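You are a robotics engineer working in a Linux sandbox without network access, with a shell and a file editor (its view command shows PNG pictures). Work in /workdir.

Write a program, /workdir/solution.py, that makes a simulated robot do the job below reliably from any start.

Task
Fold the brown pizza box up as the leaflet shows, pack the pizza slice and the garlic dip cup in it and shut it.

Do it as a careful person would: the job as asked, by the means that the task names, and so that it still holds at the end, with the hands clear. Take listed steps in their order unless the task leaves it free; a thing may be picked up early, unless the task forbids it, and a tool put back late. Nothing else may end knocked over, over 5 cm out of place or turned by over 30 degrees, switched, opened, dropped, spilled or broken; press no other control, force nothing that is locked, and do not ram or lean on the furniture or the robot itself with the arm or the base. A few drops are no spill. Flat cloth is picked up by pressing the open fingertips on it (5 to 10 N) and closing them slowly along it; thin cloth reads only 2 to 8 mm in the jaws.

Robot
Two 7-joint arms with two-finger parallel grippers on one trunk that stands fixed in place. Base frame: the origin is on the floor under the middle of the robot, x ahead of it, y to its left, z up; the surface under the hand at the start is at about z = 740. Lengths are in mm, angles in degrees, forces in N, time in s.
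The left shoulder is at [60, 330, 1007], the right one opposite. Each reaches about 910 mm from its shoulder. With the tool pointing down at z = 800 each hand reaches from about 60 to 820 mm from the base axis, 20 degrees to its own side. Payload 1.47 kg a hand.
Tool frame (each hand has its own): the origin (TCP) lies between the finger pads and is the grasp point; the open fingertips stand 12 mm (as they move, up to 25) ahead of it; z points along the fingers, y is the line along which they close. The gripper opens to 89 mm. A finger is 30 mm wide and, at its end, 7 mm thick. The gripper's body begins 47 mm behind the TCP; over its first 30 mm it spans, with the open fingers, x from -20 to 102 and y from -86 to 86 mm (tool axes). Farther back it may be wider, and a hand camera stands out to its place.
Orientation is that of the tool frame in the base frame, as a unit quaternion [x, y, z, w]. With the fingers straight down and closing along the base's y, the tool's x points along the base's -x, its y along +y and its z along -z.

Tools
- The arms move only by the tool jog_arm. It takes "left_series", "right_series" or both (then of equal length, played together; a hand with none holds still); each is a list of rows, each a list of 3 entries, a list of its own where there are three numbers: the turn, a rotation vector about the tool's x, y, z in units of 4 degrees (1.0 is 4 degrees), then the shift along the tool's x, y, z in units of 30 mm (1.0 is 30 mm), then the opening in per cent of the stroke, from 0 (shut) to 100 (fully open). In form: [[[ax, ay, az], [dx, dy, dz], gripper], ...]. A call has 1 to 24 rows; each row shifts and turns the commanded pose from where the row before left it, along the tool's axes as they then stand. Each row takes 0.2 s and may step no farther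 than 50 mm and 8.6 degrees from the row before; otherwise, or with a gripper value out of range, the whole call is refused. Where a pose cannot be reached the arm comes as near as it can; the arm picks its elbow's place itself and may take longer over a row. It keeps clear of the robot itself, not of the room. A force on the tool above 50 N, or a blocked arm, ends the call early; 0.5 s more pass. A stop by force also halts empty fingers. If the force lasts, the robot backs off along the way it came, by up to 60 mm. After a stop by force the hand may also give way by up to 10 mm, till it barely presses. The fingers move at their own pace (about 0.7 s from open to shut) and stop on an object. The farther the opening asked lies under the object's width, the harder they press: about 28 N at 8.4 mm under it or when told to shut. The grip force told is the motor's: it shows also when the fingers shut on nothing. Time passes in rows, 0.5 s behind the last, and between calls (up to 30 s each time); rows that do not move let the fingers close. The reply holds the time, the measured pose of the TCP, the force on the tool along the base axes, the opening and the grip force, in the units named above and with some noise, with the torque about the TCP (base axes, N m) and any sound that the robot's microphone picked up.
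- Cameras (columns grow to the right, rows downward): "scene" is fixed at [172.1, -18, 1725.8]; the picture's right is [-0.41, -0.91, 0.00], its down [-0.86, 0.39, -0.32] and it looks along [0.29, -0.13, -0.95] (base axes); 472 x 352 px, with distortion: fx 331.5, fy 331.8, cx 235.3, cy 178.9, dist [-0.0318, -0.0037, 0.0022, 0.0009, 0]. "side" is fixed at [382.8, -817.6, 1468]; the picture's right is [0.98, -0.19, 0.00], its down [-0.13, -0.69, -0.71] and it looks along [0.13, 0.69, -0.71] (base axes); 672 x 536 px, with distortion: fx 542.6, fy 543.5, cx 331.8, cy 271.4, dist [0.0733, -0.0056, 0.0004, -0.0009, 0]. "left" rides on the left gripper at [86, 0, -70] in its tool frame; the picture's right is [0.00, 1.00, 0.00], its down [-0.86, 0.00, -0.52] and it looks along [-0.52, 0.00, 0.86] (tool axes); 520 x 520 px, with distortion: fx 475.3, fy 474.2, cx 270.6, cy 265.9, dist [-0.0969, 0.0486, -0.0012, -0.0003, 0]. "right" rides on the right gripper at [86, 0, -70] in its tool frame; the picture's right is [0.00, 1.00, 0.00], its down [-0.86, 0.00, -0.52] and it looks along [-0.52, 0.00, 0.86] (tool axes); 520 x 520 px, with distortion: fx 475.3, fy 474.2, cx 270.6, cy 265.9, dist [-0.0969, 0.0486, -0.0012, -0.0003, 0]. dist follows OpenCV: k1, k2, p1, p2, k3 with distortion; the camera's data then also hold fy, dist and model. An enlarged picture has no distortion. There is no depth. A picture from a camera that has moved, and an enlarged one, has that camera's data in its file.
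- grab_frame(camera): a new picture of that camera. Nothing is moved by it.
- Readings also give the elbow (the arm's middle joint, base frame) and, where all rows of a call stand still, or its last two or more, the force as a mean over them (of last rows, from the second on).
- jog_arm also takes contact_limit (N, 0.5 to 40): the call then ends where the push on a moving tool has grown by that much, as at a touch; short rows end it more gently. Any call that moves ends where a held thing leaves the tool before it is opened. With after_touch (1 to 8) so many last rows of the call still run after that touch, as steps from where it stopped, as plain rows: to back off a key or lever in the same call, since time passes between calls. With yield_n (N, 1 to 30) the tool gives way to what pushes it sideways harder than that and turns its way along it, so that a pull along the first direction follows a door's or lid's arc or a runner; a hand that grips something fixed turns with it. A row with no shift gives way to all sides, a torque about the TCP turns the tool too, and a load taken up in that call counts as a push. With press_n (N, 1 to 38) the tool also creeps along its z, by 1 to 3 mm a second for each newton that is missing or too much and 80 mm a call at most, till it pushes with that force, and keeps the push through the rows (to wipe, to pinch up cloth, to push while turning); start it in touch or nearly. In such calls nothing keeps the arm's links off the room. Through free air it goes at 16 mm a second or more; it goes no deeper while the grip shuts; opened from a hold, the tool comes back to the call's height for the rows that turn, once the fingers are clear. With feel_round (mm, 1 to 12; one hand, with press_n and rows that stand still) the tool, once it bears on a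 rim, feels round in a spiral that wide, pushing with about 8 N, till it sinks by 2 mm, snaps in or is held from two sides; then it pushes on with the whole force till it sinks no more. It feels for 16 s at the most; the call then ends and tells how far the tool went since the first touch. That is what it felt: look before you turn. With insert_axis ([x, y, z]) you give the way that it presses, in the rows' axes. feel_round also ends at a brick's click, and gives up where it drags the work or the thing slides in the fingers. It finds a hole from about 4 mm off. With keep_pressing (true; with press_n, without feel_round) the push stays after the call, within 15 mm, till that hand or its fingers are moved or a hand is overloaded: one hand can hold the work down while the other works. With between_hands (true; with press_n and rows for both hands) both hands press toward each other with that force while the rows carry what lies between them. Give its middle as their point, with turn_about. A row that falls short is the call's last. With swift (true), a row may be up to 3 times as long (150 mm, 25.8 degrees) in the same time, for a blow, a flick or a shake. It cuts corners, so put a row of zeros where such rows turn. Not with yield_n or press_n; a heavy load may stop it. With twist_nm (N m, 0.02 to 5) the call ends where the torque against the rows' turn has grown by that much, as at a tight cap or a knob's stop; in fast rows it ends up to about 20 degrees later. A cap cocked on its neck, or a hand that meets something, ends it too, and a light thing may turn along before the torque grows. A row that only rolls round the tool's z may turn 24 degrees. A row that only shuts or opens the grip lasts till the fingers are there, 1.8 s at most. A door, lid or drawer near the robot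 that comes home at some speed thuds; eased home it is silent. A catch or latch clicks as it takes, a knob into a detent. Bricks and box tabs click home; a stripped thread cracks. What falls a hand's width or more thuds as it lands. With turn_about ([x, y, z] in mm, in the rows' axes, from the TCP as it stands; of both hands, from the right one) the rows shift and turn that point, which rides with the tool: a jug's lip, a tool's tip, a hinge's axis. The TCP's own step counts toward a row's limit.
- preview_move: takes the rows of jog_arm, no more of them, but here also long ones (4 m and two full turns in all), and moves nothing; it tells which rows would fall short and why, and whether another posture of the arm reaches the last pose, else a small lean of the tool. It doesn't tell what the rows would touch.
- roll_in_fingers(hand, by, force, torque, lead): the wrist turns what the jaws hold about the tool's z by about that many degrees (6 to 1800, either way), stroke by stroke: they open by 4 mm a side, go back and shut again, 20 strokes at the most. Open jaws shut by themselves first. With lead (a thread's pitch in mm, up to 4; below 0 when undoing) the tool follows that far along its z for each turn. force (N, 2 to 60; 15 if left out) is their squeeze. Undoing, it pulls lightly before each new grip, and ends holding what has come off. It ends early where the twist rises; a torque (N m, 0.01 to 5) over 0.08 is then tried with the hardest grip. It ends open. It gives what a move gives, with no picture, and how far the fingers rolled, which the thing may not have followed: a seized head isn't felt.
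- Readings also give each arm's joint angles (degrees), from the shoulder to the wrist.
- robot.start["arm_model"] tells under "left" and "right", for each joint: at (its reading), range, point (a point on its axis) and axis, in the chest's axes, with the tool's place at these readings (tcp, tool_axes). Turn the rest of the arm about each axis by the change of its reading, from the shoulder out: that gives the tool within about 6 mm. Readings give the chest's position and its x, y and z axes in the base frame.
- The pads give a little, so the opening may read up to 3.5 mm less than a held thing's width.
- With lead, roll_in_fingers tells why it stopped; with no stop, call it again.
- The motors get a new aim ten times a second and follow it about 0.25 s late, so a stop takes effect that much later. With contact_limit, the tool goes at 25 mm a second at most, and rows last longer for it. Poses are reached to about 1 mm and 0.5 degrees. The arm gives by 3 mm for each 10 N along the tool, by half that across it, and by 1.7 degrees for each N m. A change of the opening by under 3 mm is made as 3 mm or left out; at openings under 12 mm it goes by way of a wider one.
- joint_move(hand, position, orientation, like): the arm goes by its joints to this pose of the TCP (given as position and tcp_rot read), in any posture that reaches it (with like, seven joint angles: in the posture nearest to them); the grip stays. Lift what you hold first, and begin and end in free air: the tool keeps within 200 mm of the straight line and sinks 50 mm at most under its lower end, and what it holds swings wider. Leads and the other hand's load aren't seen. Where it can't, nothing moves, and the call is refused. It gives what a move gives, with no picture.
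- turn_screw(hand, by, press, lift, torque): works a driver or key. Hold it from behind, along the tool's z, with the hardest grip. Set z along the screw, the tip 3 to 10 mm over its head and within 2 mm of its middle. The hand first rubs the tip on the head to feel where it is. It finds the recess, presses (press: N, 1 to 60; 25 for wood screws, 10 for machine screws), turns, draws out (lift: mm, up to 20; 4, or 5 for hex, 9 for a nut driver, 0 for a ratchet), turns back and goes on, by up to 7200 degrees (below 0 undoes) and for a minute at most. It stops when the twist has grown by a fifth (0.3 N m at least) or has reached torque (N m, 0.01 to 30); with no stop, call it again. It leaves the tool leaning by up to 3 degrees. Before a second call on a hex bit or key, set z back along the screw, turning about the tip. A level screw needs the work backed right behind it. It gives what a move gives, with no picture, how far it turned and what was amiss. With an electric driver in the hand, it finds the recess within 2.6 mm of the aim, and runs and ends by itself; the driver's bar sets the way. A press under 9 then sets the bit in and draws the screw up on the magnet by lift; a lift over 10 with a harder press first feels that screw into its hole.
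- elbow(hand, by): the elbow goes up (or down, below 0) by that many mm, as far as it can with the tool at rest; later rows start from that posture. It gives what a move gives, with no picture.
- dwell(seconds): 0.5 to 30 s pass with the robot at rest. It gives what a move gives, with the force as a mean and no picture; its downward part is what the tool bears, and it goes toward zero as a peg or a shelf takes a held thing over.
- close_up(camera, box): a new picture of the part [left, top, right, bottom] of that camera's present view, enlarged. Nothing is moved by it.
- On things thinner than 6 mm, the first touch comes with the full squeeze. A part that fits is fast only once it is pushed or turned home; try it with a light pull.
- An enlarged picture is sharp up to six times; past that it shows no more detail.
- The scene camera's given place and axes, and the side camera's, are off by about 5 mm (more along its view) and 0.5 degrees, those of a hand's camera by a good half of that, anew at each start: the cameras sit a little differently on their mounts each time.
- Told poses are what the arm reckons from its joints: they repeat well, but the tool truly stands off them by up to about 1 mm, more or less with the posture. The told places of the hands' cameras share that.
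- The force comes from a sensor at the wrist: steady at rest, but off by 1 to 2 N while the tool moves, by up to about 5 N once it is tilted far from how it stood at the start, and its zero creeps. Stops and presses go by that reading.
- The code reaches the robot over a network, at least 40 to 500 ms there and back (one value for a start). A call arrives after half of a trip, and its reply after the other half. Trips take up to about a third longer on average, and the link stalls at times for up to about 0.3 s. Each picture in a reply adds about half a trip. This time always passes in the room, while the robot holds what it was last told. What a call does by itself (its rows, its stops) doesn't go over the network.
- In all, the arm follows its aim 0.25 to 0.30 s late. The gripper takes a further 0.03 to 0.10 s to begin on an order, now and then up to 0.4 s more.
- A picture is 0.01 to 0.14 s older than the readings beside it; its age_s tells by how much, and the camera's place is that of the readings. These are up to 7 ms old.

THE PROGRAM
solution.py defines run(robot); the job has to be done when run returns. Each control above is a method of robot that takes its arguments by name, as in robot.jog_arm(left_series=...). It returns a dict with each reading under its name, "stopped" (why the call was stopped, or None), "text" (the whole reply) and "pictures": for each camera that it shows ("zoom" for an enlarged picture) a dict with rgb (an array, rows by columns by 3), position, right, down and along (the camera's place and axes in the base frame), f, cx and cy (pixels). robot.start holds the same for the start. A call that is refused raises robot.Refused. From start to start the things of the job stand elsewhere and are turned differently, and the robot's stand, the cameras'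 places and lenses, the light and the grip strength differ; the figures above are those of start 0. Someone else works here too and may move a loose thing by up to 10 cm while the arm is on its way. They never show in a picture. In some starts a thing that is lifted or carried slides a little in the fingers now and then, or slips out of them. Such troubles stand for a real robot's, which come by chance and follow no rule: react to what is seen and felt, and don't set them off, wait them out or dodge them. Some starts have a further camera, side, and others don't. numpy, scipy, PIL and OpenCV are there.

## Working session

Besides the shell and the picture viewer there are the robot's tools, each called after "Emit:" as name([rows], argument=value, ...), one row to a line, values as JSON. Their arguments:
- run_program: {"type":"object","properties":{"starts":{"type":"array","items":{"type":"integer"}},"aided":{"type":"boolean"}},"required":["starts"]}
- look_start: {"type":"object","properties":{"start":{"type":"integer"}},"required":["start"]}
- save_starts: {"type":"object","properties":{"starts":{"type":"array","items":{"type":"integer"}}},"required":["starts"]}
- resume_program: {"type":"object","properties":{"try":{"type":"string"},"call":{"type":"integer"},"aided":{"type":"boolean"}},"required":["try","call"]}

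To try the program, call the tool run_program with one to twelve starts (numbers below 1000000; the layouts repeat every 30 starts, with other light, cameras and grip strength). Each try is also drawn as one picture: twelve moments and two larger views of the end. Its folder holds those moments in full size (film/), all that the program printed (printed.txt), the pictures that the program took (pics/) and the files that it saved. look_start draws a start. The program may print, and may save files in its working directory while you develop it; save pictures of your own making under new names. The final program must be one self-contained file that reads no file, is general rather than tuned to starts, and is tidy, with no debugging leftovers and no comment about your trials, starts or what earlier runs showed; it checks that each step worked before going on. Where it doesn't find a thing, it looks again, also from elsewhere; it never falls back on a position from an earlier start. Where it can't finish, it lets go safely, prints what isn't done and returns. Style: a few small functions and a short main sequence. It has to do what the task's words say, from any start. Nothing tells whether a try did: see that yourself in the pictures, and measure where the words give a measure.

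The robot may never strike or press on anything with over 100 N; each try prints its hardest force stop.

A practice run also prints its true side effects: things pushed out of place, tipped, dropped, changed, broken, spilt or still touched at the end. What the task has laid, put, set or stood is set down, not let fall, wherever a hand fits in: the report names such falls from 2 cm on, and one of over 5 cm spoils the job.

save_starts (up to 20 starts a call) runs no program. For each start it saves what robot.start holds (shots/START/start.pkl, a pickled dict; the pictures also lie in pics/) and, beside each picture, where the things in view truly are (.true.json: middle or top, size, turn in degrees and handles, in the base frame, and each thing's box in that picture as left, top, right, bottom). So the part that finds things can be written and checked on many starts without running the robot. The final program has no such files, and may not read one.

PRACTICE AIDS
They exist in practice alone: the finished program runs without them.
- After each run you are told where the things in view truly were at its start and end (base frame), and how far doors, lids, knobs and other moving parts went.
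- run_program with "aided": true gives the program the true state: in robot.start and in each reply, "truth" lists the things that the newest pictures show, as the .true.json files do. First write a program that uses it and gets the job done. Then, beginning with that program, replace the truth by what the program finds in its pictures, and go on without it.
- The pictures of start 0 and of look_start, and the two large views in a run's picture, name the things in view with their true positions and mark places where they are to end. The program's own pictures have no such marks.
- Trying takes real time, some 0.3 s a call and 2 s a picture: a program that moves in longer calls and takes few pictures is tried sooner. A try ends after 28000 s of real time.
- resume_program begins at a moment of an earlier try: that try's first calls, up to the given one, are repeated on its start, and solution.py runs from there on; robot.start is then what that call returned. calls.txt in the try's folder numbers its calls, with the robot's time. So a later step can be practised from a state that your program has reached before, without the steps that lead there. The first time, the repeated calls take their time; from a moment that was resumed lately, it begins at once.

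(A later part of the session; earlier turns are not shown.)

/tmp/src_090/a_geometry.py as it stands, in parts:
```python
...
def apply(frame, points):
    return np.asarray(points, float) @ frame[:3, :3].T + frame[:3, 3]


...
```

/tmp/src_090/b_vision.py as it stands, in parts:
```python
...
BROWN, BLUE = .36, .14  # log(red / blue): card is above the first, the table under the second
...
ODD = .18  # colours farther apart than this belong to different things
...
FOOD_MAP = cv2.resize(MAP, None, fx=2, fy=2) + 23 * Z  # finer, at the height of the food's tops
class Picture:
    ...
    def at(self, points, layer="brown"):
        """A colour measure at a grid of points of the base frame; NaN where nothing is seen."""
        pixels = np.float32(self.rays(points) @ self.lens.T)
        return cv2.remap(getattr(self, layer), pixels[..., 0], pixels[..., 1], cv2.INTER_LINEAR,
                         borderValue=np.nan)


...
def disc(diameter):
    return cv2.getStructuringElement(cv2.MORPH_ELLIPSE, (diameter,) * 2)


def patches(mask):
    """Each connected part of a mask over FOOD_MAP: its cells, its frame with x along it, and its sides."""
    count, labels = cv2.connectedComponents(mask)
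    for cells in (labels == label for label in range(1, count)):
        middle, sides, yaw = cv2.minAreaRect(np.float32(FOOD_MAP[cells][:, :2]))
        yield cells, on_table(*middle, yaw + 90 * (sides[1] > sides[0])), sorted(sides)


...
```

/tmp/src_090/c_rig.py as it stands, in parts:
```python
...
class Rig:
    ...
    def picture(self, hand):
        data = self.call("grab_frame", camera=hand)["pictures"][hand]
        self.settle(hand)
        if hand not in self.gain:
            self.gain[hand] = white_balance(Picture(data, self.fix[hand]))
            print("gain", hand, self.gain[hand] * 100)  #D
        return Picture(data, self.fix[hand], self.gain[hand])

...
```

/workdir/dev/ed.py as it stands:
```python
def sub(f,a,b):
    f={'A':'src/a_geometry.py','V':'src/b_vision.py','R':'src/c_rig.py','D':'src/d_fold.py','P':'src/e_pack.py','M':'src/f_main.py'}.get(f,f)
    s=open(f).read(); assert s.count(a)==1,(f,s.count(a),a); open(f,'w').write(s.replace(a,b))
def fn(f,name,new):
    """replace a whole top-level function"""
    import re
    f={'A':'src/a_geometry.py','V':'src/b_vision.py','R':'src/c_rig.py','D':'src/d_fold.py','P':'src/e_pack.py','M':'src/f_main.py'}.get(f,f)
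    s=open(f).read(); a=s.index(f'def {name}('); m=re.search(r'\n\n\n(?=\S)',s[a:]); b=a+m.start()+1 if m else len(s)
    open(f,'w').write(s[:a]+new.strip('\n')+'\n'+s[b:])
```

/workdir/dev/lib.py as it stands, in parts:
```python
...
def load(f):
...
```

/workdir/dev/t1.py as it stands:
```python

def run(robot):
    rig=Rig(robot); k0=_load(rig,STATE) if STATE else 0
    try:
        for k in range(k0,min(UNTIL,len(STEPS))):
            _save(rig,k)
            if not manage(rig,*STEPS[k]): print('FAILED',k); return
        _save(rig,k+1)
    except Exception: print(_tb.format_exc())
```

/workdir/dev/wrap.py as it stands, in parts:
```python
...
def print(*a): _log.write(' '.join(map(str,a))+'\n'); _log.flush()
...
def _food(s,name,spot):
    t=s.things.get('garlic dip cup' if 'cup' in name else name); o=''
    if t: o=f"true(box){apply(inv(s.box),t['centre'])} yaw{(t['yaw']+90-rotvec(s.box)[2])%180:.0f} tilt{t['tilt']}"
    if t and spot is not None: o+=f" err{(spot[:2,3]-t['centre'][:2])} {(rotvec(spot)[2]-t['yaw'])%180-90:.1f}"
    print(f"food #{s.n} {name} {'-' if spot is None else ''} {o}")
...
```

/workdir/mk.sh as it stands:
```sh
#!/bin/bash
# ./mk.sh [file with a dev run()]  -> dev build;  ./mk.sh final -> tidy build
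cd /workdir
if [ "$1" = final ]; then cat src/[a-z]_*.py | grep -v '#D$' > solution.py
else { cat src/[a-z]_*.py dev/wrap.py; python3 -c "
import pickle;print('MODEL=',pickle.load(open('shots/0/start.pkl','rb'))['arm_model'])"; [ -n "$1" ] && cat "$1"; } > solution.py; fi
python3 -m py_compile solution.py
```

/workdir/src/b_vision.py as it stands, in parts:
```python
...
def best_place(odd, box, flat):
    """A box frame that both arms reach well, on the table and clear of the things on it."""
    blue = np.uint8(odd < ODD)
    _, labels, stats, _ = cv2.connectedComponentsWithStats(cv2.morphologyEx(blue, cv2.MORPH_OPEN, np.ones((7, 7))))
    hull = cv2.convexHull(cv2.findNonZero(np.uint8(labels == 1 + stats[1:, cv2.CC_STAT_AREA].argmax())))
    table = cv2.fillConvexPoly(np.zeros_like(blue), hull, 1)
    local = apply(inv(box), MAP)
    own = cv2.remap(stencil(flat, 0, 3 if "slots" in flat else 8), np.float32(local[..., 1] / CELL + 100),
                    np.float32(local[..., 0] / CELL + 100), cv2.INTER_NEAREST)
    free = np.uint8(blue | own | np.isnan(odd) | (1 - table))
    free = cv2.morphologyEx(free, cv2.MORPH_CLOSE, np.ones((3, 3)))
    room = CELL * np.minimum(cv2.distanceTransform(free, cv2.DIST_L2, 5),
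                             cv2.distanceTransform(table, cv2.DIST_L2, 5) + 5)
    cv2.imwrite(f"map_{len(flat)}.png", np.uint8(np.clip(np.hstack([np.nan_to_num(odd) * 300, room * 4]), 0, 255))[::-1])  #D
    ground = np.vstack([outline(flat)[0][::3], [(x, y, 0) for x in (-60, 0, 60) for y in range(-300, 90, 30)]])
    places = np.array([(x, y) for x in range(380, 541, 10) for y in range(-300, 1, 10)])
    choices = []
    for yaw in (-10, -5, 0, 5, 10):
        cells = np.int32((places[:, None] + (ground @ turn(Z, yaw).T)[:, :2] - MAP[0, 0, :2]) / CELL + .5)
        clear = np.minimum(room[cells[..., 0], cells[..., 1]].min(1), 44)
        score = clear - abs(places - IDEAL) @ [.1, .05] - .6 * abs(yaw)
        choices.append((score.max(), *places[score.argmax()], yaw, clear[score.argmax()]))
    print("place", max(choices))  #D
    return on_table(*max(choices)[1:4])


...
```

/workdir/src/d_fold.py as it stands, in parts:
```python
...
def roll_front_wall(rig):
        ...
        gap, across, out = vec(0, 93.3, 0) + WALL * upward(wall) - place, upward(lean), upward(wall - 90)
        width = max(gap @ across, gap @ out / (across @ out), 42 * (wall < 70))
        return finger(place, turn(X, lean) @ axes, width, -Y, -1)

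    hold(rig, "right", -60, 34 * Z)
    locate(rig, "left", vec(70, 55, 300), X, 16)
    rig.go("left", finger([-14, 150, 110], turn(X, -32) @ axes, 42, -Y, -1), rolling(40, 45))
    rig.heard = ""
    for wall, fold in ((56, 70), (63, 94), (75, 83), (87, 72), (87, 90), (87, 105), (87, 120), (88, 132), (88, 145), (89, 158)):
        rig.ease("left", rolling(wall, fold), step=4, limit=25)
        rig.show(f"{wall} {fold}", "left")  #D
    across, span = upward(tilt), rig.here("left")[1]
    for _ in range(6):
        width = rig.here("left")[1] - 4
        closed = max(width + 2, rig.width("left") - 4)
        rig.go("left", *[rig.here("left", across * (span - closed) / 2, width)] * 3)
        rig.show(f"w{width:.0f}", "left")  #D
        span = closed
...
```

Emit:
resume_program(try="091_start175", call=376, aided=true)

```text
start 175: the program ran to its end; ended at 1027 s after 169 calls; force stops 0; side effects: dip cup was dropped, not set down; garlic dip cup was let fall 8 cm into its place; picture: runs/095_start175/film.png
truly, at the start (base frame, mm): brown pizza box middle [447.0, -214.0, 741.0], turned 155.0 degrees; pizza slice middle [594.0, 136.0, 750.0], turned 146.0 degrees; brown pizza box inside top [447.0, -216.0, 743.0], turned 155.0 degrees; garlic dip cup middle [419.0, 87.0, 752.0], turned 2.0 degrees; brown pizza box right side middle [347.0, -167.0, 741.0], turned to 0.0 degrees (shut 90.0, open 0.0); brown pizza box back wall middle [398.0, -319.0, 741.0], turned to -0.0 degrees (shut 90.0, open 0.0); brown pizza box right back ear middle [298.0, -272.0, 741.0], turned to 0.0 degrees (shut 90.0, open 0.0); brown pizza box left side middle [548.0, -261.0, 741.0], turned to 0.0 degrees (shut 90.0, open 0.0); brown pizza box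 front wall middle [496.0, -109.0, 741.0], turned to -0.0 degrees (shut 90.0, open 0.0); brown pizza box right front ear middle [397.0, -61.0, 741.0], turned to -0.0 degrees (shut 90.0, open 0.0); brown pizza box left back ear middle [499.0, -365.0, 741.0], turned to 0.0 degrees (shut 90.0, open 0.0); brown pizza box wall top middle [508.0, -85.0, 741.0], turned to -0.0 degrees (shut 90.0, open 0.0); brown pizza box lid middle [352.0, -419.0, 741.0], turned to 0.0 degrees (shut 90.0, open 0.0); brown pizza box inner wall middle [519.0, -60.0, 741.0], turned to 0.0 degrees (shut 90.0, open 0.0); brown pizza box left front ear middle [597.0, -155.0, 741.0], turned to -0.0 degrees (shut 90.0, open 0.0); brown pizza box right lid wing middle [259.0, -380.0, 741.0], turned to 0.0 degrees (shut 90.0, open 0.0)
truly, at the end (base frame, mm): brown pizza box middle [451.0, -117.0, 741.0], turned 180.0 degrees; pizza slice middle [419.0, -128.0, 753.0], turned 179.0 degrees; brown pizza box inside top [451.0, -118.0, 743.0], turned 180.0 degrees; garlic dip cup middle [488.0, -64.0, 765.0], turned -159.0 degrees; brown pizza box lid flap middle [449.0, -401.0, 865.0], turned to 68.3 degrees (shut 90.0, open 0.0); brown pizza box left lid wing middle [530.0, -322.0, 823.0], turned to 95.4 degrees (shut 90.0, open 0.0); brown pizza box right lid wing middle [370.0, -320.0, 823.0], turned to 95.2 degrees (shut 90.0, open 0.0); brown pizza box lid middle [450.0, -327.0, 805.0], turned to -1.2 degrees (shut 90.0, open 0.0)
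truly, parts that move: brown pizza box right side turns from 90 (shut) to 0 (open) degrees: 0 at the start, 0 to 91.1 on the way, 91.1 at the end; brown pizza box back wall turns from 90 (shut) to 0 (open) degrees: -0 at the start, -0 to 28.9 on the way, 28.9 at the end; brown pizza box right back ear turns from 90 (shut) to 0 (open) degrees: 0 at the start, 0 to 86.6 on the way, 86.6 at the end; brown pizza box left side turns from 90 (shut) to 0 (open) degrees: 0 at the start, 0 to 89.7 on the way, 89.7 at the end; brown pizza box front wall turns from 90 (shut) to 0 (open) degrees: -0 at the start, -0 to 89.5 on the way, 89.5 at the end; brown pizza box right front ear turns from 90 (shut) to 0 (open) degrees: -0 at the start, -0 to -0 on the way, -0 at the end; brown pizza box left back ear turns from 90 (shut) to 0 (open) degrees: 0 at the start, 0 to 86.1 on the way, 86.1 at the end; brown pizza box wall top turns from 90 (shut) to 0 (open) degrees: -0 at the start, -0 to 81.7 on the way, 81.7 at the end
```

```bash
cd /workdir; grep -v "^locate" runs/095_start175/log.txt | cut -d'|' -f1 | cut -c1-110 | sed 's/dip cup//; s/true(box)//' | grep -v "^over\|^down\|^survey\|^TROUBLE" | head -60
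```

```text
food #384   [-33.7 203.1  12. ] yaw93 tilt0 err[-0.6 -0.2] -28.6
food #386  - [-33.7 203.1  12. ] yaw93 tilt0
grip 17.4  L p[-34.3 202.8  27.1] e[ 0.  -0.1 -0.9] F[ 0.4 -0.8  0.7] g47.5 
DROPPED 36 50
food #393  - [35.6 50.7 15. ] yaw147 tilt0
food #397   [35.6 50.9 15. ] yaw146 tilt0 err[0. 0.] 34.0
food #399  - [35.6 50.9 15. ] yaw146 tilt0
grip 17.6  L p[36.9 50.9 27.6] e[ 1.3  0.  -0.4] F[ 0.3 -0.9  0.6] g47.5 
food #408   [38.3 -6.  15. ] yaw58 tilt0 err[ 0. -0.] 6.4
food #412   [38.1 -6.2 15. ] yaw58 tilt0 err[0. 1.] -57.0
food #414  - [38.1 -6.2 15. ] yaw58 tilt0
grip 17.4  L p[38.  -5.5 27.9] e[-0.1 -0.3 -0.1] F[ 0.3 -0.6  0.7] g47.3 
   >> heard: thud
DROPPED 36 122
food #421  - [ 39.8 120.8  12. ] yaw64 tilt0
food #425   [ 39.9 120.6  12. ] yaw64 tilt0 err[-1.  0.] -63.0
food #427  - [ 39.9 120.6  12. ] yaw64 tilt0
grip 17.3  L p[ 38.8 121.2  27.3] e[-0.1  0.6 -0.7] F[ 0.2 -0.8  0.2] g47.3 
food #436   [36.8 -6.3 15. ] yaw153 tilt0 err[ 0. -0.] 72.0
food #440   [37.2 -5.9 15. ] yaw154 tilt0 err[0. 1.] -63.0
food #442  - [37.2 -5.9 15. ] yaw154 tilt0
grip 17.6  L p[36.9 -5.3 27.1] e[-0.3 -0.4 -0.9] F[ 0.3 -1.1  3.3] g46.9 
DROPPED 36 66
food #449  - [36.6 53.1 25. ] yaw112 tilt80
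pack: the  is not to be seen
pack: the  is not to be seen
pack: the  is not to be seen
pack: the  is not to be seen
FAILED
```

```bash
cd /workdir; cat dev/lib.py; python3 - <<'P'
import cv2,numpy as np
f=['runs/095_start175/g_386.png','runs/095_start175/g_399.png','runs/095_start175/g_449.png','runs/091_start175/g_367.png']
im=[cv2.resize(cv2.convertScaleAbs(cv2.imread(x),alpha=1.3),(300,300)) for x in f]
cv2.imwrite('pics/m.png',np.hstack(im))
P
grep -h "^food.*cup" runs/091*/log.txt | cut -c1-90
```

```text
import pickle,json,glob,sys,re
exec(open('src/a_geometry.py').read()+open('src/b_vision.py').read())
np.set_printoptions(precision=2,suppress=True,linewidth=220)
_G={}
def load(f):
    g=pickle.load(open(f,'rb')); d=f.rsplit('/',1)[0]
    p=dict(g['pic'],rgb=cv2.imread(f[:-3]+'png')[:,:,::-1])
    if 'gain' in g and g['cam'] in g['gain']: G=g['gain'][g['cam']]
    else:
        if d not in _G:
            _G[d]={}
            for x in sorted(glob.glob(d+'/g_*.pkl'))[:2]:
                q=pickle.load(open(x,'rb')); _G[d][q['cam']]=white_balance(Picture(dict(q['pic'],rgb=cv2.imread(x[:-3]+'png')[:,:,::-1]),np.zeros(6)))
        G=_G[d].get(g['cam'],1)
    return g,Picture(p,g['fix'][g['cam']],G)
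def step_of(d):
    return {int(k):int(n) for k,n in re.findall(r'STEP (\d+) .*#(\d+)',open(d+'/log.txt').read())}
food #413 dip cup  true(box)[ -2.9 401.6  12. ] yaw1 tilt0 err[0.6 0.2] 63.4
food #415 dip cup - true(box)[ -2.9 401.6  12. ] yaw1 tilt0
food #424 dip cup  true(box)[33.7 -6.9 15. ] yaw27 tilt0 err[1. 0.] 64.0
food #387 dip cup  true(box)[ -8.  303.5  12. ] yaw10 tilt0 err[0. 0.] -56.0
food #389 dip cup  true(box)[ -8.  303.5  12. ] yaw10 tilt0 err[-1.2  0.6] -82.6
food #398 dip cup  true(box)[36.2 -5.  15. ] yaw52 tilt0 err[1. 0.] -53.0
food #358 dip cup  true(box)[172.1 362.9  12. ] yaw132 tilt0 err[ 0. -1.] -41.0
food #360 dip cup - true(box)[172.1 362.9  12. ] yaw132 tilt0
food #369 dip cup  true(box)[35.5 -6.8 15. ] yaw160 tilt0 err[1. 0.] 21.0
food #384 dip cup  true(box)[-33.8 202.9  12. ] yaw92 tilt0 err[ 0. -1.] -47.0
food #386 dip cup - true(box)[-33.8 202.9  12. ] yaw92 tilt0
food #395 dip cup  true(box)[35.2 -6.  15. ] yaw146 tilt0 err[ 0. -1.] -55.0
food #410 dip cup  true(box)[  9.2 480.5  12. ] yaw144 tilt0 err[0. 1.] 38.0
food #412 dip cup - true(box)[  9.2 480.5  12. ] yaw144 tilt0
food #421 dip cup  true(box)[35.3 -6.1 15. ] yaw158 tilt0 err[2. 1.] 24.0
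food #412 dip cup  true(box)[174.3 145.2  12. ] yaw62 tilt0 err[-1.  1.] -18.0
food #414 dip cup  true(box)[174.3 145.2  12. ] yaw62 tilt0 err[-1.  2.] 27.0
food #416 dip cup - true(box)[174.3 145.2  12. ] yaw62 tilt0
food #425 dip cup  true(box)[35.3 -7.1 15. ] yaw108 tilt0 err[0. 1.] -64.0
```

View /workdir/pics/m.png

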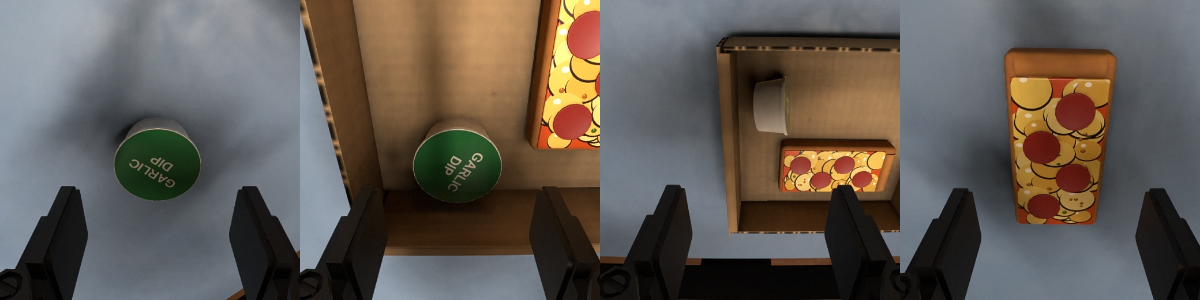

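```bash
cd /workdir; cat > dev/fc5.py <<'P'
exec(open('dev/lib.py').read())
def dbg(picture, box):
    local, thing = apply(inv(box), FOOD_MAP)[..., :2], picture.at(FOOD_MAP, "thing")
    pale, beside = picture.at(FOOD_MAP) < BROWN, (abs(local - (0, -110)) > (90, 207)).any(2)
    mask = np.where(abs(local).max(2) < 84, pale, beside & (thing > ODD))
    mask = cv2.morphologyEx(np.uint8(mask), cv2.MORPH_CLOSE, np.ones((3, 3)))
    o=[]
    for core, frame, (width, length) in patches(cv2.erode(mask, disc(15))):
        near, far = (cv2.dilate(np.uint8(core), disc(diameter)) > 0 for diameter in (21, 31))
        o.append(f"{apply(inv(box),frame[:3,3])[:2].round()} {width:.0f}x{length:.0f} pale{pale[core].mean():.2f} nan{np.isnan(thing[near]).mean():.2f} al{mask[far & ~near].mean():.2f}")
    return o
for d in sorted(glob.glob('runs/091*'))+['runs/095_start175']:
    for n in re.findall(r'food #(\d+) dip cup -',open(d+'/log.txt').read())[:3]:
        g,p=load(f'{d}/g_{n}.pkl'); print(d[5:],n,dbg(p,g['box']))
P
python3 dev/fc5.py
```

```text
091_start168 415 []
091_start174 360 ['[173. 366.] 10x20 pale1.00 nan0.10 al0.02']
091_start175 386 ['[-30. 202.] 9x19 pale1.00 nan0.09 al0.00']
091_start177 412 ['[  6. 488.] 4x13 pale1.00 nan0.08 al0.14']
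091_start179 416 ['[180. 152.] 0x0 pale1.00 nan0.08 al0.30']
095_start175 386 ['[-31. 202.] 10x18 pale1.00 nan0.08 al0.01']
095_start175 393 []
095_start175 399 ['[ 34. 112.] 0x62 pale0.00 nan0.04 al0.01']
```

```bash
cd /workdir; python3 - <<'P'
import sys; sys.path.insert(0,'dev')
from ed import *
sub('D','''    for wall, fold in ((56, 70), (63, 94), (75, 83), (87, 72), (87, 90), (87, 105), (87, 120), (88, 132), (88, 145), (89, 158)):''','''    for wall, fold in ((56, 70), (63, 94), (75, 83), (87, 72), (87, 90),
                       (87, 105), (87, 120), (88, 132), (88, 145), (89, 158)):''')
sub('V','''*places[score.argmax()], yaw, clear[score.argmax()]))''','''*places[score.argmax()], yaw))''')
sub('V','''max(choices)[1:4])''','''max(choices)[1:])''')
P
./mk.sh dev/t1.py
```

```text
(no output)
```

Emit:
run_program(starts=[180,181,183,184,185,186,187,188,189,191,192,193], aided=true)

```text
start 180: the program ran to its end; ended at 920 s after 503 calls; force stops 0; side effects: none; picture: runs/096_start180/film.png
truly, at the start (base frame, mm): brown pizza box middle [490.0, -152.0, 741.0], turned 144.0 degrees; pizza slice middle [671.0, 59.0, 750.0], turned -93.0 degrees; brown pizza box inside top [489.0, -154.0, 743.0], turned 144.0 degrees; garlic dip cup middle [447.0, 171.0, 752.0], turned -176.0 degrees; brown pizza box back wall middle [423.0, -246.0, 741.0], turned to -0.0 degrees (shut 90.0, open 0.0); brown pizza box left back ear middle [513.0, -310.0, 741.0], turned to 0.0 degrees (shut 90.0, open 0.0); brown pizza box left side middle [580.0, -217.0, 741.0], turned to 0.0 degrees (shut 90.0, open 0.0); brown pizza box lid middle [359.0, -336.0, 741.0], turned to 0.0 degrees (shut 90.0, open 0.0); brown pizza box left lid wing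 middle [438.0, -397.0, 741.0], turned to 0.0 degrees (shut 90.0, open 0.0); brown pizza box right back ear middle [333.0, -181.0, 741.0], turned to 0.0 degrees (shut 90.0, open 0.0); brown pizza box right side middle [400.0, -88.0, 741.0], turned to 0.0 degrees (shut 90.0, open 0.0); brown pizza box right lid wing middle [275.0, -280.0, 741.0], turned to 0.0 degrees (shut 90.0, open 0.0); brown pizza box front wall middle [558.0, -58.0, 741.0], turned to -0.0 degrees (shut 90.0, open 0.0); brown pizza box left front ear middle [649.0, -121.0, 741.0], turned to -0.0 degrees (shut 90.0, open 0.0); brown pizza box lid flap middle [297.0, -422.0, 741.0], turned to 0.0 degrees (shut 90.0, open 0.0); brown pizza box right front ear middle [469.0, 8.0, 741.0], turned to -0.0 degrees (shut 90.0, open 0.0)
truly, at the end (base frame, mm): brown pizza box middle [461.0, -118.0, 741.0], turned -179.0 degrees; pizza slice middle [431.0, -131.0, 753.0], turned -179.0 degrees; brown pizza box inside top [461.0, -120.0, 743.0], turned -179.0 degrees; garlic dip cup middle [498.0, -124.0, 755.0], turned -133.0 degrees; brown pizza box wall top middle [460.0, -30.0, 790.0], turned to 81.4 degrees (shut 90.0, open 0.0); brown pizza box front wall middle [460.0, -26.0, 766.0], turned to 89.5 degrees (shut 90.0, open 0.0); brown pizza box inner wall middle [460.0, -33.0, 767.0], turned to 97.7 degrees (shut 90.0, open 0.0); brown pizza box lid flap middle [460.0, -38.0, 763.0], turned to 85.1 degrees (shut 90.0, open 0.0); brown pizza box left front ear middle [517.0, -29.0, 766.0], turned to 89.6 degrees (shut 90.0, open 0.0); brown pizza box right front ear middle [403.0, -30.0, 765.0], turned to 89.6 degrees (shut 90.0, open 0.0); brown pizza box lid middle [461.0, -125.0, 786.0], turned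 to 94.7 degrees (shut 90.0, open 0.0); brown pizza box left lid wing middle [542.0, -121.0, 767.0], turned to 94.4 degrees (shut 90.0, open 0.0); brown pizza box left side middle [548.0, -117.0, 766.0], turned to 89.6 degrees (shut 90.0, open 0.0); brown pizza box right side middle [375.0, -119.0, 766.0], turned to 90.7 degrees (shut 90.0, open 0.0); brown pizza box right lid wing middle [380.0, -124.0, 767.0], turned to 93.3 degrees (shut 90.0, open 0.0); brown pizza box back wall middle [462.0, -211.0, 766.0], turned to 87.5 degrees (shut 90.0, open 0.0)
truly, parts that move: brown pizza box back wall turns from 90 (shut) to 0 (open) degrees: -0 at the start, -0.1 to 90.5 on the way, 87.5 at the end; brown pizza box left back ear turns from 90 (shut) to 0 (open) degrees: 0 at the start, -30.7 to 150.9 on the way, 89.4 at the end; brown pizza box left side turns from 90 (shut) to 0 (open) degrees: 0 at the start, 0 to 147.5 on the way, 89.6 at the end; brown pizza box lid turns from 90 (shut) to 0 (open) degrees: 0 at the start, -1.4 to 94.7 on the way, 94.7 at the end; brown pizza box left lid wing turns from 90 (shut) to 0 (open) degrees: 0 at the start, 0 to 161 on the way, 94.4 at the end; brown pizza box right back ear turns from 90 (shut) to 0 (open) degrees: 0 at the start, -64.8 to 151.6 on the way, 89.5 at the end; brown pizza box right side turns from 90 (shut) to 0 (open) degrees: 0 at the start, 0 to 156.6 on the way, 90.7 at the end; brown pizza box right lid wing turns from 90 (shut) to 0 (open) degrees: 0 at the start, 0 to 158.9 on the way, 93.3 at the end

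start 181: the program ran to its end; ended at 785 s after 427 calls; force stops 0; side effects: none; picture: runs/096_start181/film.png
truly, at the start (base frame, mm): brown pizza box middle [450.0, -114.0, 741.0], turned 177.0 degrees; pizza slice middle [629.0, 47.0, 750.0], turned 40.0 degrees; brown pizza box inside top [449.0, -116.0, 743.0], turned 177.0 degrees; garlic dip cup middle [530.0, 166.0, 752.0], turned -55.0 degrees; brown pizza box inner wall middle [459.0, 56.0, 741.0], turned to 0.0 degrees (shut 90.0, open 0.0); brown pizza box wall top middle [457.0, 29.0, 741.0], turned to -0.0 degrees (shut 90.0, open 0.0); brown pizza box front wall middle [456.0, 2.0, 741.0], turned to -0.0 degrees (shut 90.0, open 0.0); brown pizza box back wall middle [443.0, -229.0, 741.0], turned to -0.0 degrees (shut 90.0, open 0.0); brown pizza box right front ear middle [345.0, 9.0, 741.0], turned to -0.0 degrees (shut 90.0, open 0.0); brown pizza box right back ear middle [333.0, -223.0, 741.0], turned to 0.0 degrees (shut 90.0, open 0.0); brown pizza box right side middle [339.0, -108.0, 741.0], turned to 0.0 degrees (shut 90.0, open 0.0); brown pizza box left front ear middle [566.0, -2.0, 741.0], turned to -0.0 degrees (shut 90.0, open 0.0); brown pizza box left back ear middle [554.0, -235.0, 741.0], turned to 0.0 degrees (shut 90.0, open 0.0); brown pizza box lid middle [437.0, -340.0, 741.0], turned to 0.0 degrees (shut 90.0, open 0.0); brown pizza box right lid wing middle [337.0, -338.0, 741.0], turned to 0.0 degrees (shut 90.0, open 0.0); brown pizza box left side middle [560.0, -120.0, 741.0], turned to 0.0 degrees (shut 90.0, open 0.0)
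truly, at the end (base frame, mm): brown pizza box middle [452.0, -119.0, 741.0], turned 180.0 degrees; pizza slice middle [419.0, -124.0, 753.0], turned 0.0 degrees; brown pizza box inside top [452.0, -121.0, 743.0], turned 180.0 degrees; garlic dip cup middle [488.0, -126.0, 755.0], turned -16.0 degrees; brown pizza box wall top middle [452.0, -31.0, 790.0], turned to 81.0 degrees (shut 90.0, open 0.0); brown pizza box front wall middle [452.0, -28.0, 766.0], turned to 89.5 degrees (shut 90.0, open 0.0); brown pizza box inner wall middle [452.0, -35.0, 767.0], turned to 98.1 degrees (shut 90.0, open 0.0); brown pizza box lid flap middle [452.0, -39.0, 763.0], turned to 85.1 degrees (shut 90.0, open 0.0); brown pizza box right front ear middle [395.0, -31.0, 765.0], turned to 89.6 degrees (shut 90.0, open 0.0); brown pizza box left front ear middle [510.0, -31.0, 766.0], turned to 89.6 degrees (shut 90.0, open 0.0); brown pizza box lid middle [452.0, -126.0, 786.0], turned to 94.6 degrees (shut 90.0, open 0.0); brown pizza box right side middle [366.0, -119.0, 766.0], turned to 90.4 degrees (shut 90.0, open 0.0); brown pizza box right lid wing middle [372.0, -124.0, 767.0], turned to 94.9 degrees (shut 90.0, open 0.0); brown pizza box left lid wing middle [533.0, -124.0, 767.0], turned to 94.9 degrees (shut 90.0, open 0.0); brown pizza box left side middle [539.0, -119.0, 766.0], turned to 89.8 degrees (shut 90.0, open 0.0); brown pizza box back wall middle [452.0, -212.0, 766.0], turned to 87.5 degrees (shut 90.0, open 0.0)
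truly, parts that move: brown pizza box inner wall turns from 90 (shut) to 0 (open) degrees: 0 at the start, -2.9 to 103.3 on the way, 98.1 at the end; brown pizza box wall top turns from 90 (shut) to 0 (open) degrees: -0 at the start, -0.2 to 97.4 on the way, 81 at the end; brown pizza box front wall turns from 90 (shut) to 0 (open) degrees: -0 at the start, -0.2 to 90.5 on the way, 89.5 at the end; brown pizza box back wall turns from 90 (shut) to 0 (open) degrees: -0 at the start, -0.1 to 90.5 on the way, 87.5 at the end; brown pizza box right front ear turns from 90 (shut) to 0 (open) degrees: -0 at the start, -62.4 to 145.2 on the way, 89.6 at the end; brown pizza box right back ear turns from 90 (shut) to 0 (open) degrees: 0 at the start, -62.4 to 150.6 on the way, 89.4 at the end; brown pizza box right side turns from 90 (shut) to 0 (open) degrees: 0 at the start, 0 to 155.9 on the way, 90.4 at the end; brown pizza box left front ear turns from 90 (shut) to 0 (open) degrees: -0 at the start, -50.3 to 144.3 on the way, 89.6 at the end

start 183: the program ran to its end; ended at 1011 s after 446 calls; force stops 0; side effects: none; picture: runs/096_start183/film.png
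truly, at the start (base frame, mm): brown pizza box middle [521.0, -240.0, 741.0], turned -168.0 degrees; pizza slice middle [549.0, 148.0, 750.0], turned -11.0 degrees; brown pizza box inside top [522.0, -242.0, 743.0], turned -168.0 degrees; garlic dip cup middle [389.0, 3.0, 752.0], turned -54.0 degrees; brown pizza box right lid wing middle [471.0, -486.0, 741.0], turned to 0.0 degrees (shut 90.0, open 0.0); brown pizza box lid middle [569.0, -461.0, 741.0], turned to 0.0 degrees (shut 90.0, open 0.0); brown pizza box right back ear middle [438.0, -376.0, 741.0], turned to 0.0 degrees (shut 90.0, open 0.0); brown pizza box back wall middle [546.0, -353.0, 741.0], turned to -0.0 degrees (shut 90.0, open 0.0); brown pizza box inner wall middle [486.0, -74.0, 741.0], turned to 0.0 degrees (shut 90.0, open 0.0); brown pizza box lid flap middle [591.0, -565.0, 741.0], turned to 0.0 degrees (shut 90.0, open 0.0); brown pizza box left lid wing middle [668.0, -443.0, 741.0], turned to 0.0 degrees (shut 90.0, open 0.0); brown pizza box wall top middle [491.0, -100.0, 741.0], turned to -0.0 degrees (shut 90.0, open 0.0); brown pizza box left back ear middle [654.0, -329.0, 741.0], turned to 0.0 degrees (shut 90.0, open 0.0); brown pizza box right side middle [413.0, -263.0, 741.0], turned to 0.0 degrees (shut 90.0, open 0.0); brown pizza box front wall middle [497.0, -127.0, 741.0], turned to -0.0 degrees (shut 90.0, open 0.0); brown pizza box left front ear middle [605.0, -102.0, 741.0], turned to -0.0 degrees (shut 90.0, open 0.0)
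truly, at the end (base frame, mm): brown pizza box middle [451.0, -137.0, 741.0], turned -180.0 degrees; pizza slice middle [422.0, -140.0, 753.0], turned 1.0 degrees; brown pizza box inside top [451.0, -139.0, 743.0], turned -180.0 degrees; garlic dip cup middle [490.0, -143.0, 755.0], turned 36.0 degrees; brown pizza box wall top middle [450.0, -49.0, 790.0], turned to 82.3 degrees (shut 90.0, open 0.0); brown pizza box front wall middle [450.0, -46.0, 766.0], turned to 89.5 degrees (shut 90.0, open 0.0); brown pizza box inner wall middle [450.0, -53.0, 767.0], turned to 96.8 degrees (shut 90.0, open 0.0); brown pizza box lid flap middle [450.0, -57.0, 763.0], turned to 85.1 degrees (shut 90.0, open 0.0); brown pizza box left front ear middle [508.0, -49.0, 766.0], turned to 89.6 degrees (shut 90.0, open 0.0); brown pizza box right front ear middle [393.0, -49.0, 765.0], turned to 89.6 degrees (shut 90.0, open 0.0); brown pizza box lid middle [451.0, -144.0, 786.0], turned to 94.6 degrees (shut 90.0, open 0.0); brown pizza box left lid wing middle [531.0, -141.0, 767.0], turned to 94.7 degrees (shut 90.0, open 0.0); brown pizza box right lid wing middle [371.0, -142.0, 767.0], turned to 96.0 degrees (shut 90.0, open 0.0); brown pizza box left side middle [538.0, -137.0, 766.0], turned to 89.6 degrees (shut 90.0, open 0.0); brown pizza box right side middle [365.0, -138.0, 766.0], turned to 90.8 degrees (shut 90.0, open 0.0); brown pizza box back wall middle [451.0, -230.0, 766.0], turned to 87.5 degrees (shut 90.0, open 0.0)
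truly, parts that move: brown pizza box right lid wing turns from 90 (shut) to 0 (open) degrees: 0 at the start, 0 to 162.2 on the way, 96 at the end; brown pizza box lid turns from 90 (shut) to 0 (open) degrees: 0 at the start, -1.4 to 94.7 on the way, 94.6 at the end; brown pizza box right back ear turns from 90 (shut) to 0 (open) degrees: 0 at the start, -65.5 to 149.8 on the way, 89.5 at the end; brown pizza box back wall turns from 90 (shut) to 0 (open) degrees: -0 at the start, -1.7 to 90.5 on the way, 87.5 at the end; brown pizza box inner wall turns from 90 (shut) to 0 (open) degrees: 0 at the start, -3.1 to 109.9 on the way, 96.8 at the end; brown pizza box lid flap turns from 90 (shut) to 0 (open) degrees: 0 at the start, 0 to 117.8 on the way, 85.1 at the end; brown pizza box left lid wing turns from 90 (shut) to 0 (open) degrees: 0 at the start, 0 to 160.2 on the way, 94.7 at the end; brown pizza box wall top turns from 90 (shut) to 0 (open) degrees: -0 at the start, -0.2 to 97.2 on the way, 82.3 at the end

start 184: the program ran to its end; ended at 880 s after 430 calls; force stops 0; side effects: none; picture: runs/096_start184/film.png
truly, at the start (base frame, mm): brown pizza box middle [471.0, -180.0, 741.0], turned 167.0 degrees; pizza slice middle [548.0, 257.0, 750.0], turned 53.0 degrees; brown pizza box inside top [471.0, -182.0, 743.0], turned 167.0 degrees; garlic dip cup middle [502.0, 82.0, 752.0], turned -70.0 degrees; brown pizza box back wall middle [446.0, -293.0, 741.0], turned to -0.0 degrees (shut 90.0, open 0.0); brown pizza box left side middle [579.0, -204.0, 741.0], turned to 0.0 degrees (shut 90.0, open 0.0); brown pizza box right side middle [363.0, -156.0, 741.0], turned to 0.0 degrees (shut 90.0, open 0.0); brown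 pizza box front wall middle [497.0, -67.0, 741.0], turned to -0.0 degrees (shut 90.0, open 0.0); brown pizza box left back ear middle [554.0, -316.0, 741.0], turned to 0.0 degrees (shut 90.0, open 0.0); brown pizza box right back ear middle [338.0, -268.0, 741.0], turned to 0.0 degrees (shut 90.0, open 0.0); brown pizza box wall top middle [503.0, -40.0, 741.0], turned to -0.0 degrees (shut 90.0, open 0.0); brown pizza box left front ear middle [605.0, -90.0, 741.0], turned to -0.0 degrees (shut 90.0, open 0.0); brown pizza box right front ear middle [389.0, -41.0, 741.0], turned to -0.0 degrees (shut 90.0, open 0.0); brown pizza box inner wall middle [509.0, -14.0, 741.0], turned to 0.0 degrees (shut 90.0, open 0.0); brown pizza box lid middle [422.0, -401.0, 741.0], turned to 0.0 degrees (shut 90.0, open 0.0); brown pizza box left lid wing middle [519.0, -426.0, 741.0], turned to 0.0 degrees (shut 90.0, open 0.0)
truly, at the end (base frame, mm): brown pizza box middle [464.0, -116.0, 741.0], turned 180.0 degrees; pizza slice middle [431.0, -118.0, 753.0], turned 0.0 degrees; brown pizza box inside top [464.0, -118.0, 743.0], turned 180.0 degrees; garlic dip cup middle [497.0, -124.0, 755.0], turned -21.0 degrees; brown pizza box wall top middle [464.0, -27.0, 790.0], turned to 80.9 degrees (shut 90.0, open 0.0); brown pizza box front wall middle [464.0, -24.0, 766.0], turned to 89.5 degrees (shut 90.0, open 0.0); brown pizza box inner wall middle [464.0, -31.0, 767.0], turned to 98.1 degrees (shut 90.0, open 0.0); brown pizza box lid flap middle [464.0, -36.0, 763.0], turned to 85.1 degrees (shut 90.0, open 0.0); brown pizza box left front ear middle [521.0, -28.0, 766.0], turned to 89.6 degrees (shut 90.0, open 0.0); brown pizza box right front ear middle [407.0,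 -27.0, 765.0], turned to 89.6 degrees (shut 90.0, open 0.0); brown pizza box lid middle [464.0, -123.0, 786.0], turned to 94.6 degrees (shut 90.0, open 0.0); brown pizza box right side middle [378.0, -116.0, 766.0], turned to 91.1 degrees (shut 90.0, open 0.0); brown pizza box right lid wing middle [383.0, -120.0, 767.0], turned to 94.9 degrees (shut 90.0, open 0.0); brown pizza box left lid wing middle [544.0, -121.0, 767.0], turned to 94.8 degrees (shut 90.0, open 0.0); brown pizza box left side middle [550.0, -116.0, 766.0], turned to 89.6 degrees (shut 90.0, open 0.0); brown pizza box back wall middle [464.0, -208.0, 766.0], turned to 87.5 degrees (shut 90.0, open 0.0)
truly, parts that move: brown pizza box back wall turns from 90 (shut) to 0 (open) degrees: -0 at the start, -0.3 to 90.5 on the way, 87.5 at the end; brown pizza box left side turns from 90 (shut) to 0 (open) degrees: 0 at the start, 0 to 147.5 on the way, 89.6 at the end; brown pizza box right side turns from 90 (shut) to 0 (open) degrees: 0 at the start, 0 to 155.4 on the way, 91.1 at the end; brown pizza box front wall turns from 90 (shut) to 0 (open) degrees: -0 at the start, -0.2 to 90.6 on the way, 89.5 at the end; brown pizza box left back ear turns from 90 (shut) to 0 (open) degrees: 0 at the start, -30.7 to 151.6 on the way, 89.4 at the end; brown pizza box right back ear turns from 90 (shut) to 0 (open) degrees: 0 at the start, -60.8 to 150.8 on the way, 89.5 at the end; brown pizza box wall top turns from 90 (shut) to 0 (open) degrees: -0 at the start, -0 to 97.3 on the way, 80.9 at the end; brown pizza box left front ear turns from 90 (shut) to 0 (open) degrees: -0 at the start, -30.7 to 146.9 on the way, 89.6 at the end

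start 185: the program ran to its end; ended at 868 s after 479 calls; force stops 0; side effects: none; picture: runs/096_start185/film.png
truly, at the start (base frame, mm): brown pizza box middle [492.0, -248.0, 741.0], turned 173.0 degrees; pizza slice middle [702.0, 68.0, 750.0], turned 36.0 degrees; brown pizza box inside top [491.0, -250.0, 743.0], turned 173.0 degrees; garlic dip cup middle [407.0, 78.0, 752.0], turned -64.0 degrees; brown pizza box left back ear middle [588.0, -376.0, 741.0], turned to 0.0 degrees (shut 90.0, open 0.0); brown pizza box back wall middle [478.0, -363.0, 741.0], turned to -0.0 degrees (shut 90.0, open 0.0); brown pizza box left side middle [601.0, -261.0, 741.0], turned to 0.0 degrees (shut 90.0, open 0.0); brown pizza box left lid wing middle [564.0, -488.0, 741.0], turned to 0.0 degrees (shut 90.0, open 0.0); brown pizza box lid middle [465.0, -473.0, 741.0], turned to 0.0 degrees (shut 90.0, open 0.0); brown pizza box right back ear middle [368.0, -350.0, 741.0], turned to 0.0 degrees (shut 90.0, open 0.0); brown pizza box right side middle [382.0, -235.0, 741.0], turned to 0.0 degrees (shut 90.0, open 0.0); brown pizza box left front ear middle [615.0, -145.0, 741.0], turned to -0.0 degrees (shut 90.0, open 0.0); brown pizza box front wall middle [505.0, -133.0, 741.0], turned to -0.0 degrees (shut 90.0, open 0.0); brown pizza box right lid wing middle [364.0, -464.0, 741.0], turned to 0.0 degrees (shut 90.0, open 0.0); pizza box leaflet middle [864.0, -288.0, 873.0], turned -94.0 degrees; brown pizza box wall top middle [509.0, -106.0, 741.0], turned to -0.0 degrees (shut 90.0, open 0.0)
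truly, at the end (base frame, mm): brown pizza box middle [463.0, -112.0, 741.0], turned -179.0 degrees; pizza slice middle [431.0, -114.0, 753.0], turned 0.0 degrees; brown pizza box inside top [463.0, -114.0, 743.0], turned -179.0 degrees; garlic dip cup middle [499.0, -119.0, 755.0], turned 90.0 degrees; brown pizza box wall top middle [462.0, -24.0, 790.0], turned to 80.6 degrees (shut 90.0, open 0.0); brown pizza box front wall middle [462.0, -21.0, 766.0], turned to 89.5 degrees (shut 90.0, open 0.0); brown pizza box inner wall middle [462.0, -28.0, 767.0], turned to 98.5 degrees (shut 90.0, open 0.0); brown pizza box lid flap middle [462.0, -32.0, 763.0], turned to 85.1 degrees (shut 90.0, open 0.0); brown pizza box right front ear middle [405.0, -25.0, 765.0], turned to 89.6 degrees (shut 90.0, open 0.0); brown pizza box left front ear middle [519.0, -23.0, 766.0], turned to 89.6 degrees (shut 90.0, open 0.0); brown pizza box lid middle [463.0, -119.0, 786.0], turned to 94.6 degrees (shut 90.0, open 0.0); brown pizza box right side middle [377.0, -114.0, 766.0], turned to 91.0 degrees (shut 90.0, open 0.0); brown pizza box right lid wing middle [382.0, -118.0, 767.0], turned to 93.8 degrees (shut 90.0, open 0.0); brown pizza box left lid wing middle [544.0, -116.0, 767.0], turned to 94.3 degrees (shut 90.0, open 0.0); brown pizza box left side middle [549.0, -111.0, 766.0], turned to 89.9 degrees (shut 90.0, open 0.0); brown pizza box back wall middle [464.0, -205.0, 766.0], turned to 87.5 degrees (shut 90.0, open 0.0)
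truly, parts that move: brown pizza box left back ear turns from 90 (shut) to 0 (open) degrees: 0 at the start, -39.9 to 148.9 on the way, 89.4 at the end; brown pizza box back wall turns from 90 (shut) to 0 (open) degrees: -0 at the start, -1.1 to 90.5 on the way, 87.5 at the end; brown pizza box left side turns from 90 (shut) to 0 (open) degrees: 0 at the start, 0 to 149.8 on the way, 89.9 at the end; brown pizza box left lid wing turns from 90 (shut) to 0 (open) degrees: 0 at the start, 0 to 160.7 on the way, 94.3 at the end; brown pizza box lid turns from 90 (shut) to 0 (open) degrees: 0 at the start, -1.4 to 94.7 on the way, 94.6 at the end; brown pizza box right back ear turns from 90 (shut) to 0 (open) degrees: 0 at the start, -67 to 150.6 on the way, 89.5 at the end; brown pizza box right side turns from 90 (shut) to 0 (open) degrees: 0 at the start, 0 to 157.3 on the way, 91 at the end; brown pizza box left front ear turns from 90 (shut) to 0 (open) degrees: -0 at the start, -40 to 147 on the way, 89.6 at the end

start 186: the program ran to its end; ended at 760 s after 398 calls; force stops 0; side effects: none; picture: runs/096_start186/film.png
truly, at the start (base frame, mm): brown pizza box middle [478.0, -62.0, 741.0], turned 173.0 degrees; pizza slice middle [576.0, 300.0, 750.0], turned 146.0 degrees; brown pizza box inside top [478.0, -64.0, 743.0], turned 173.0 degrees; garlic dip cup middle [412.0, 248.0, 752.0], turned -114.0 degrees; brown pizza box back wall middle [464.0, -177.0, 741.0], turned to -0.0 degrees (shut 90.0, open 0.0); brown pizza box right back ear middle [355.0, -164.0, 741.0], turned to 0.0 degrees (shut 90.0, open 0.0); brown pizza box right side middle [368.0, -49.0, 741.0], turned to 0.0 degrees (shut 90.0, open 0.0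); brown pizza box inner wall middle [497.0, 107.0, 741.0], turned to 0.0 degrees (shut 90.0, open 0.0); brown pizza box left back ear middle [574.0, -189.0, 741.0], turned to 0.0 degrees (shut 90.0, open 0.0); brown pizza box lid middle [452.0, -287.0, 741.0], turned to 0.0 degrees (shut 90.0, open 0.0); brown pizza box wall top middle [494.0, 80.0, 741.0], turned to -0.0 degrees (shut 90.0, open 0.0); brown pizza box left side middle [588.0, -75.0, 741.0], turned to 0.0 degrees (shut 90.0, open 0.0); brown pizza box right lid wing middle [351.0, -279.0, 741.0], turned to 0.0 degrees (shut 90.0, open 0.0); brown pizza box left lid wing middle [551.0, -302.0, 741.0], turned to 0.0 degrees (shut 90.0, open 0.0); brown pizza box front wall middle [491.0, 53.0, 741.0], turned to -0.0 degrees (shut 90.0, open 0.0); brown pizza box right front ear middle [382.0, 67.0, 741.0], turned to -0.0 degrees (shut 90.0, open 0.0)
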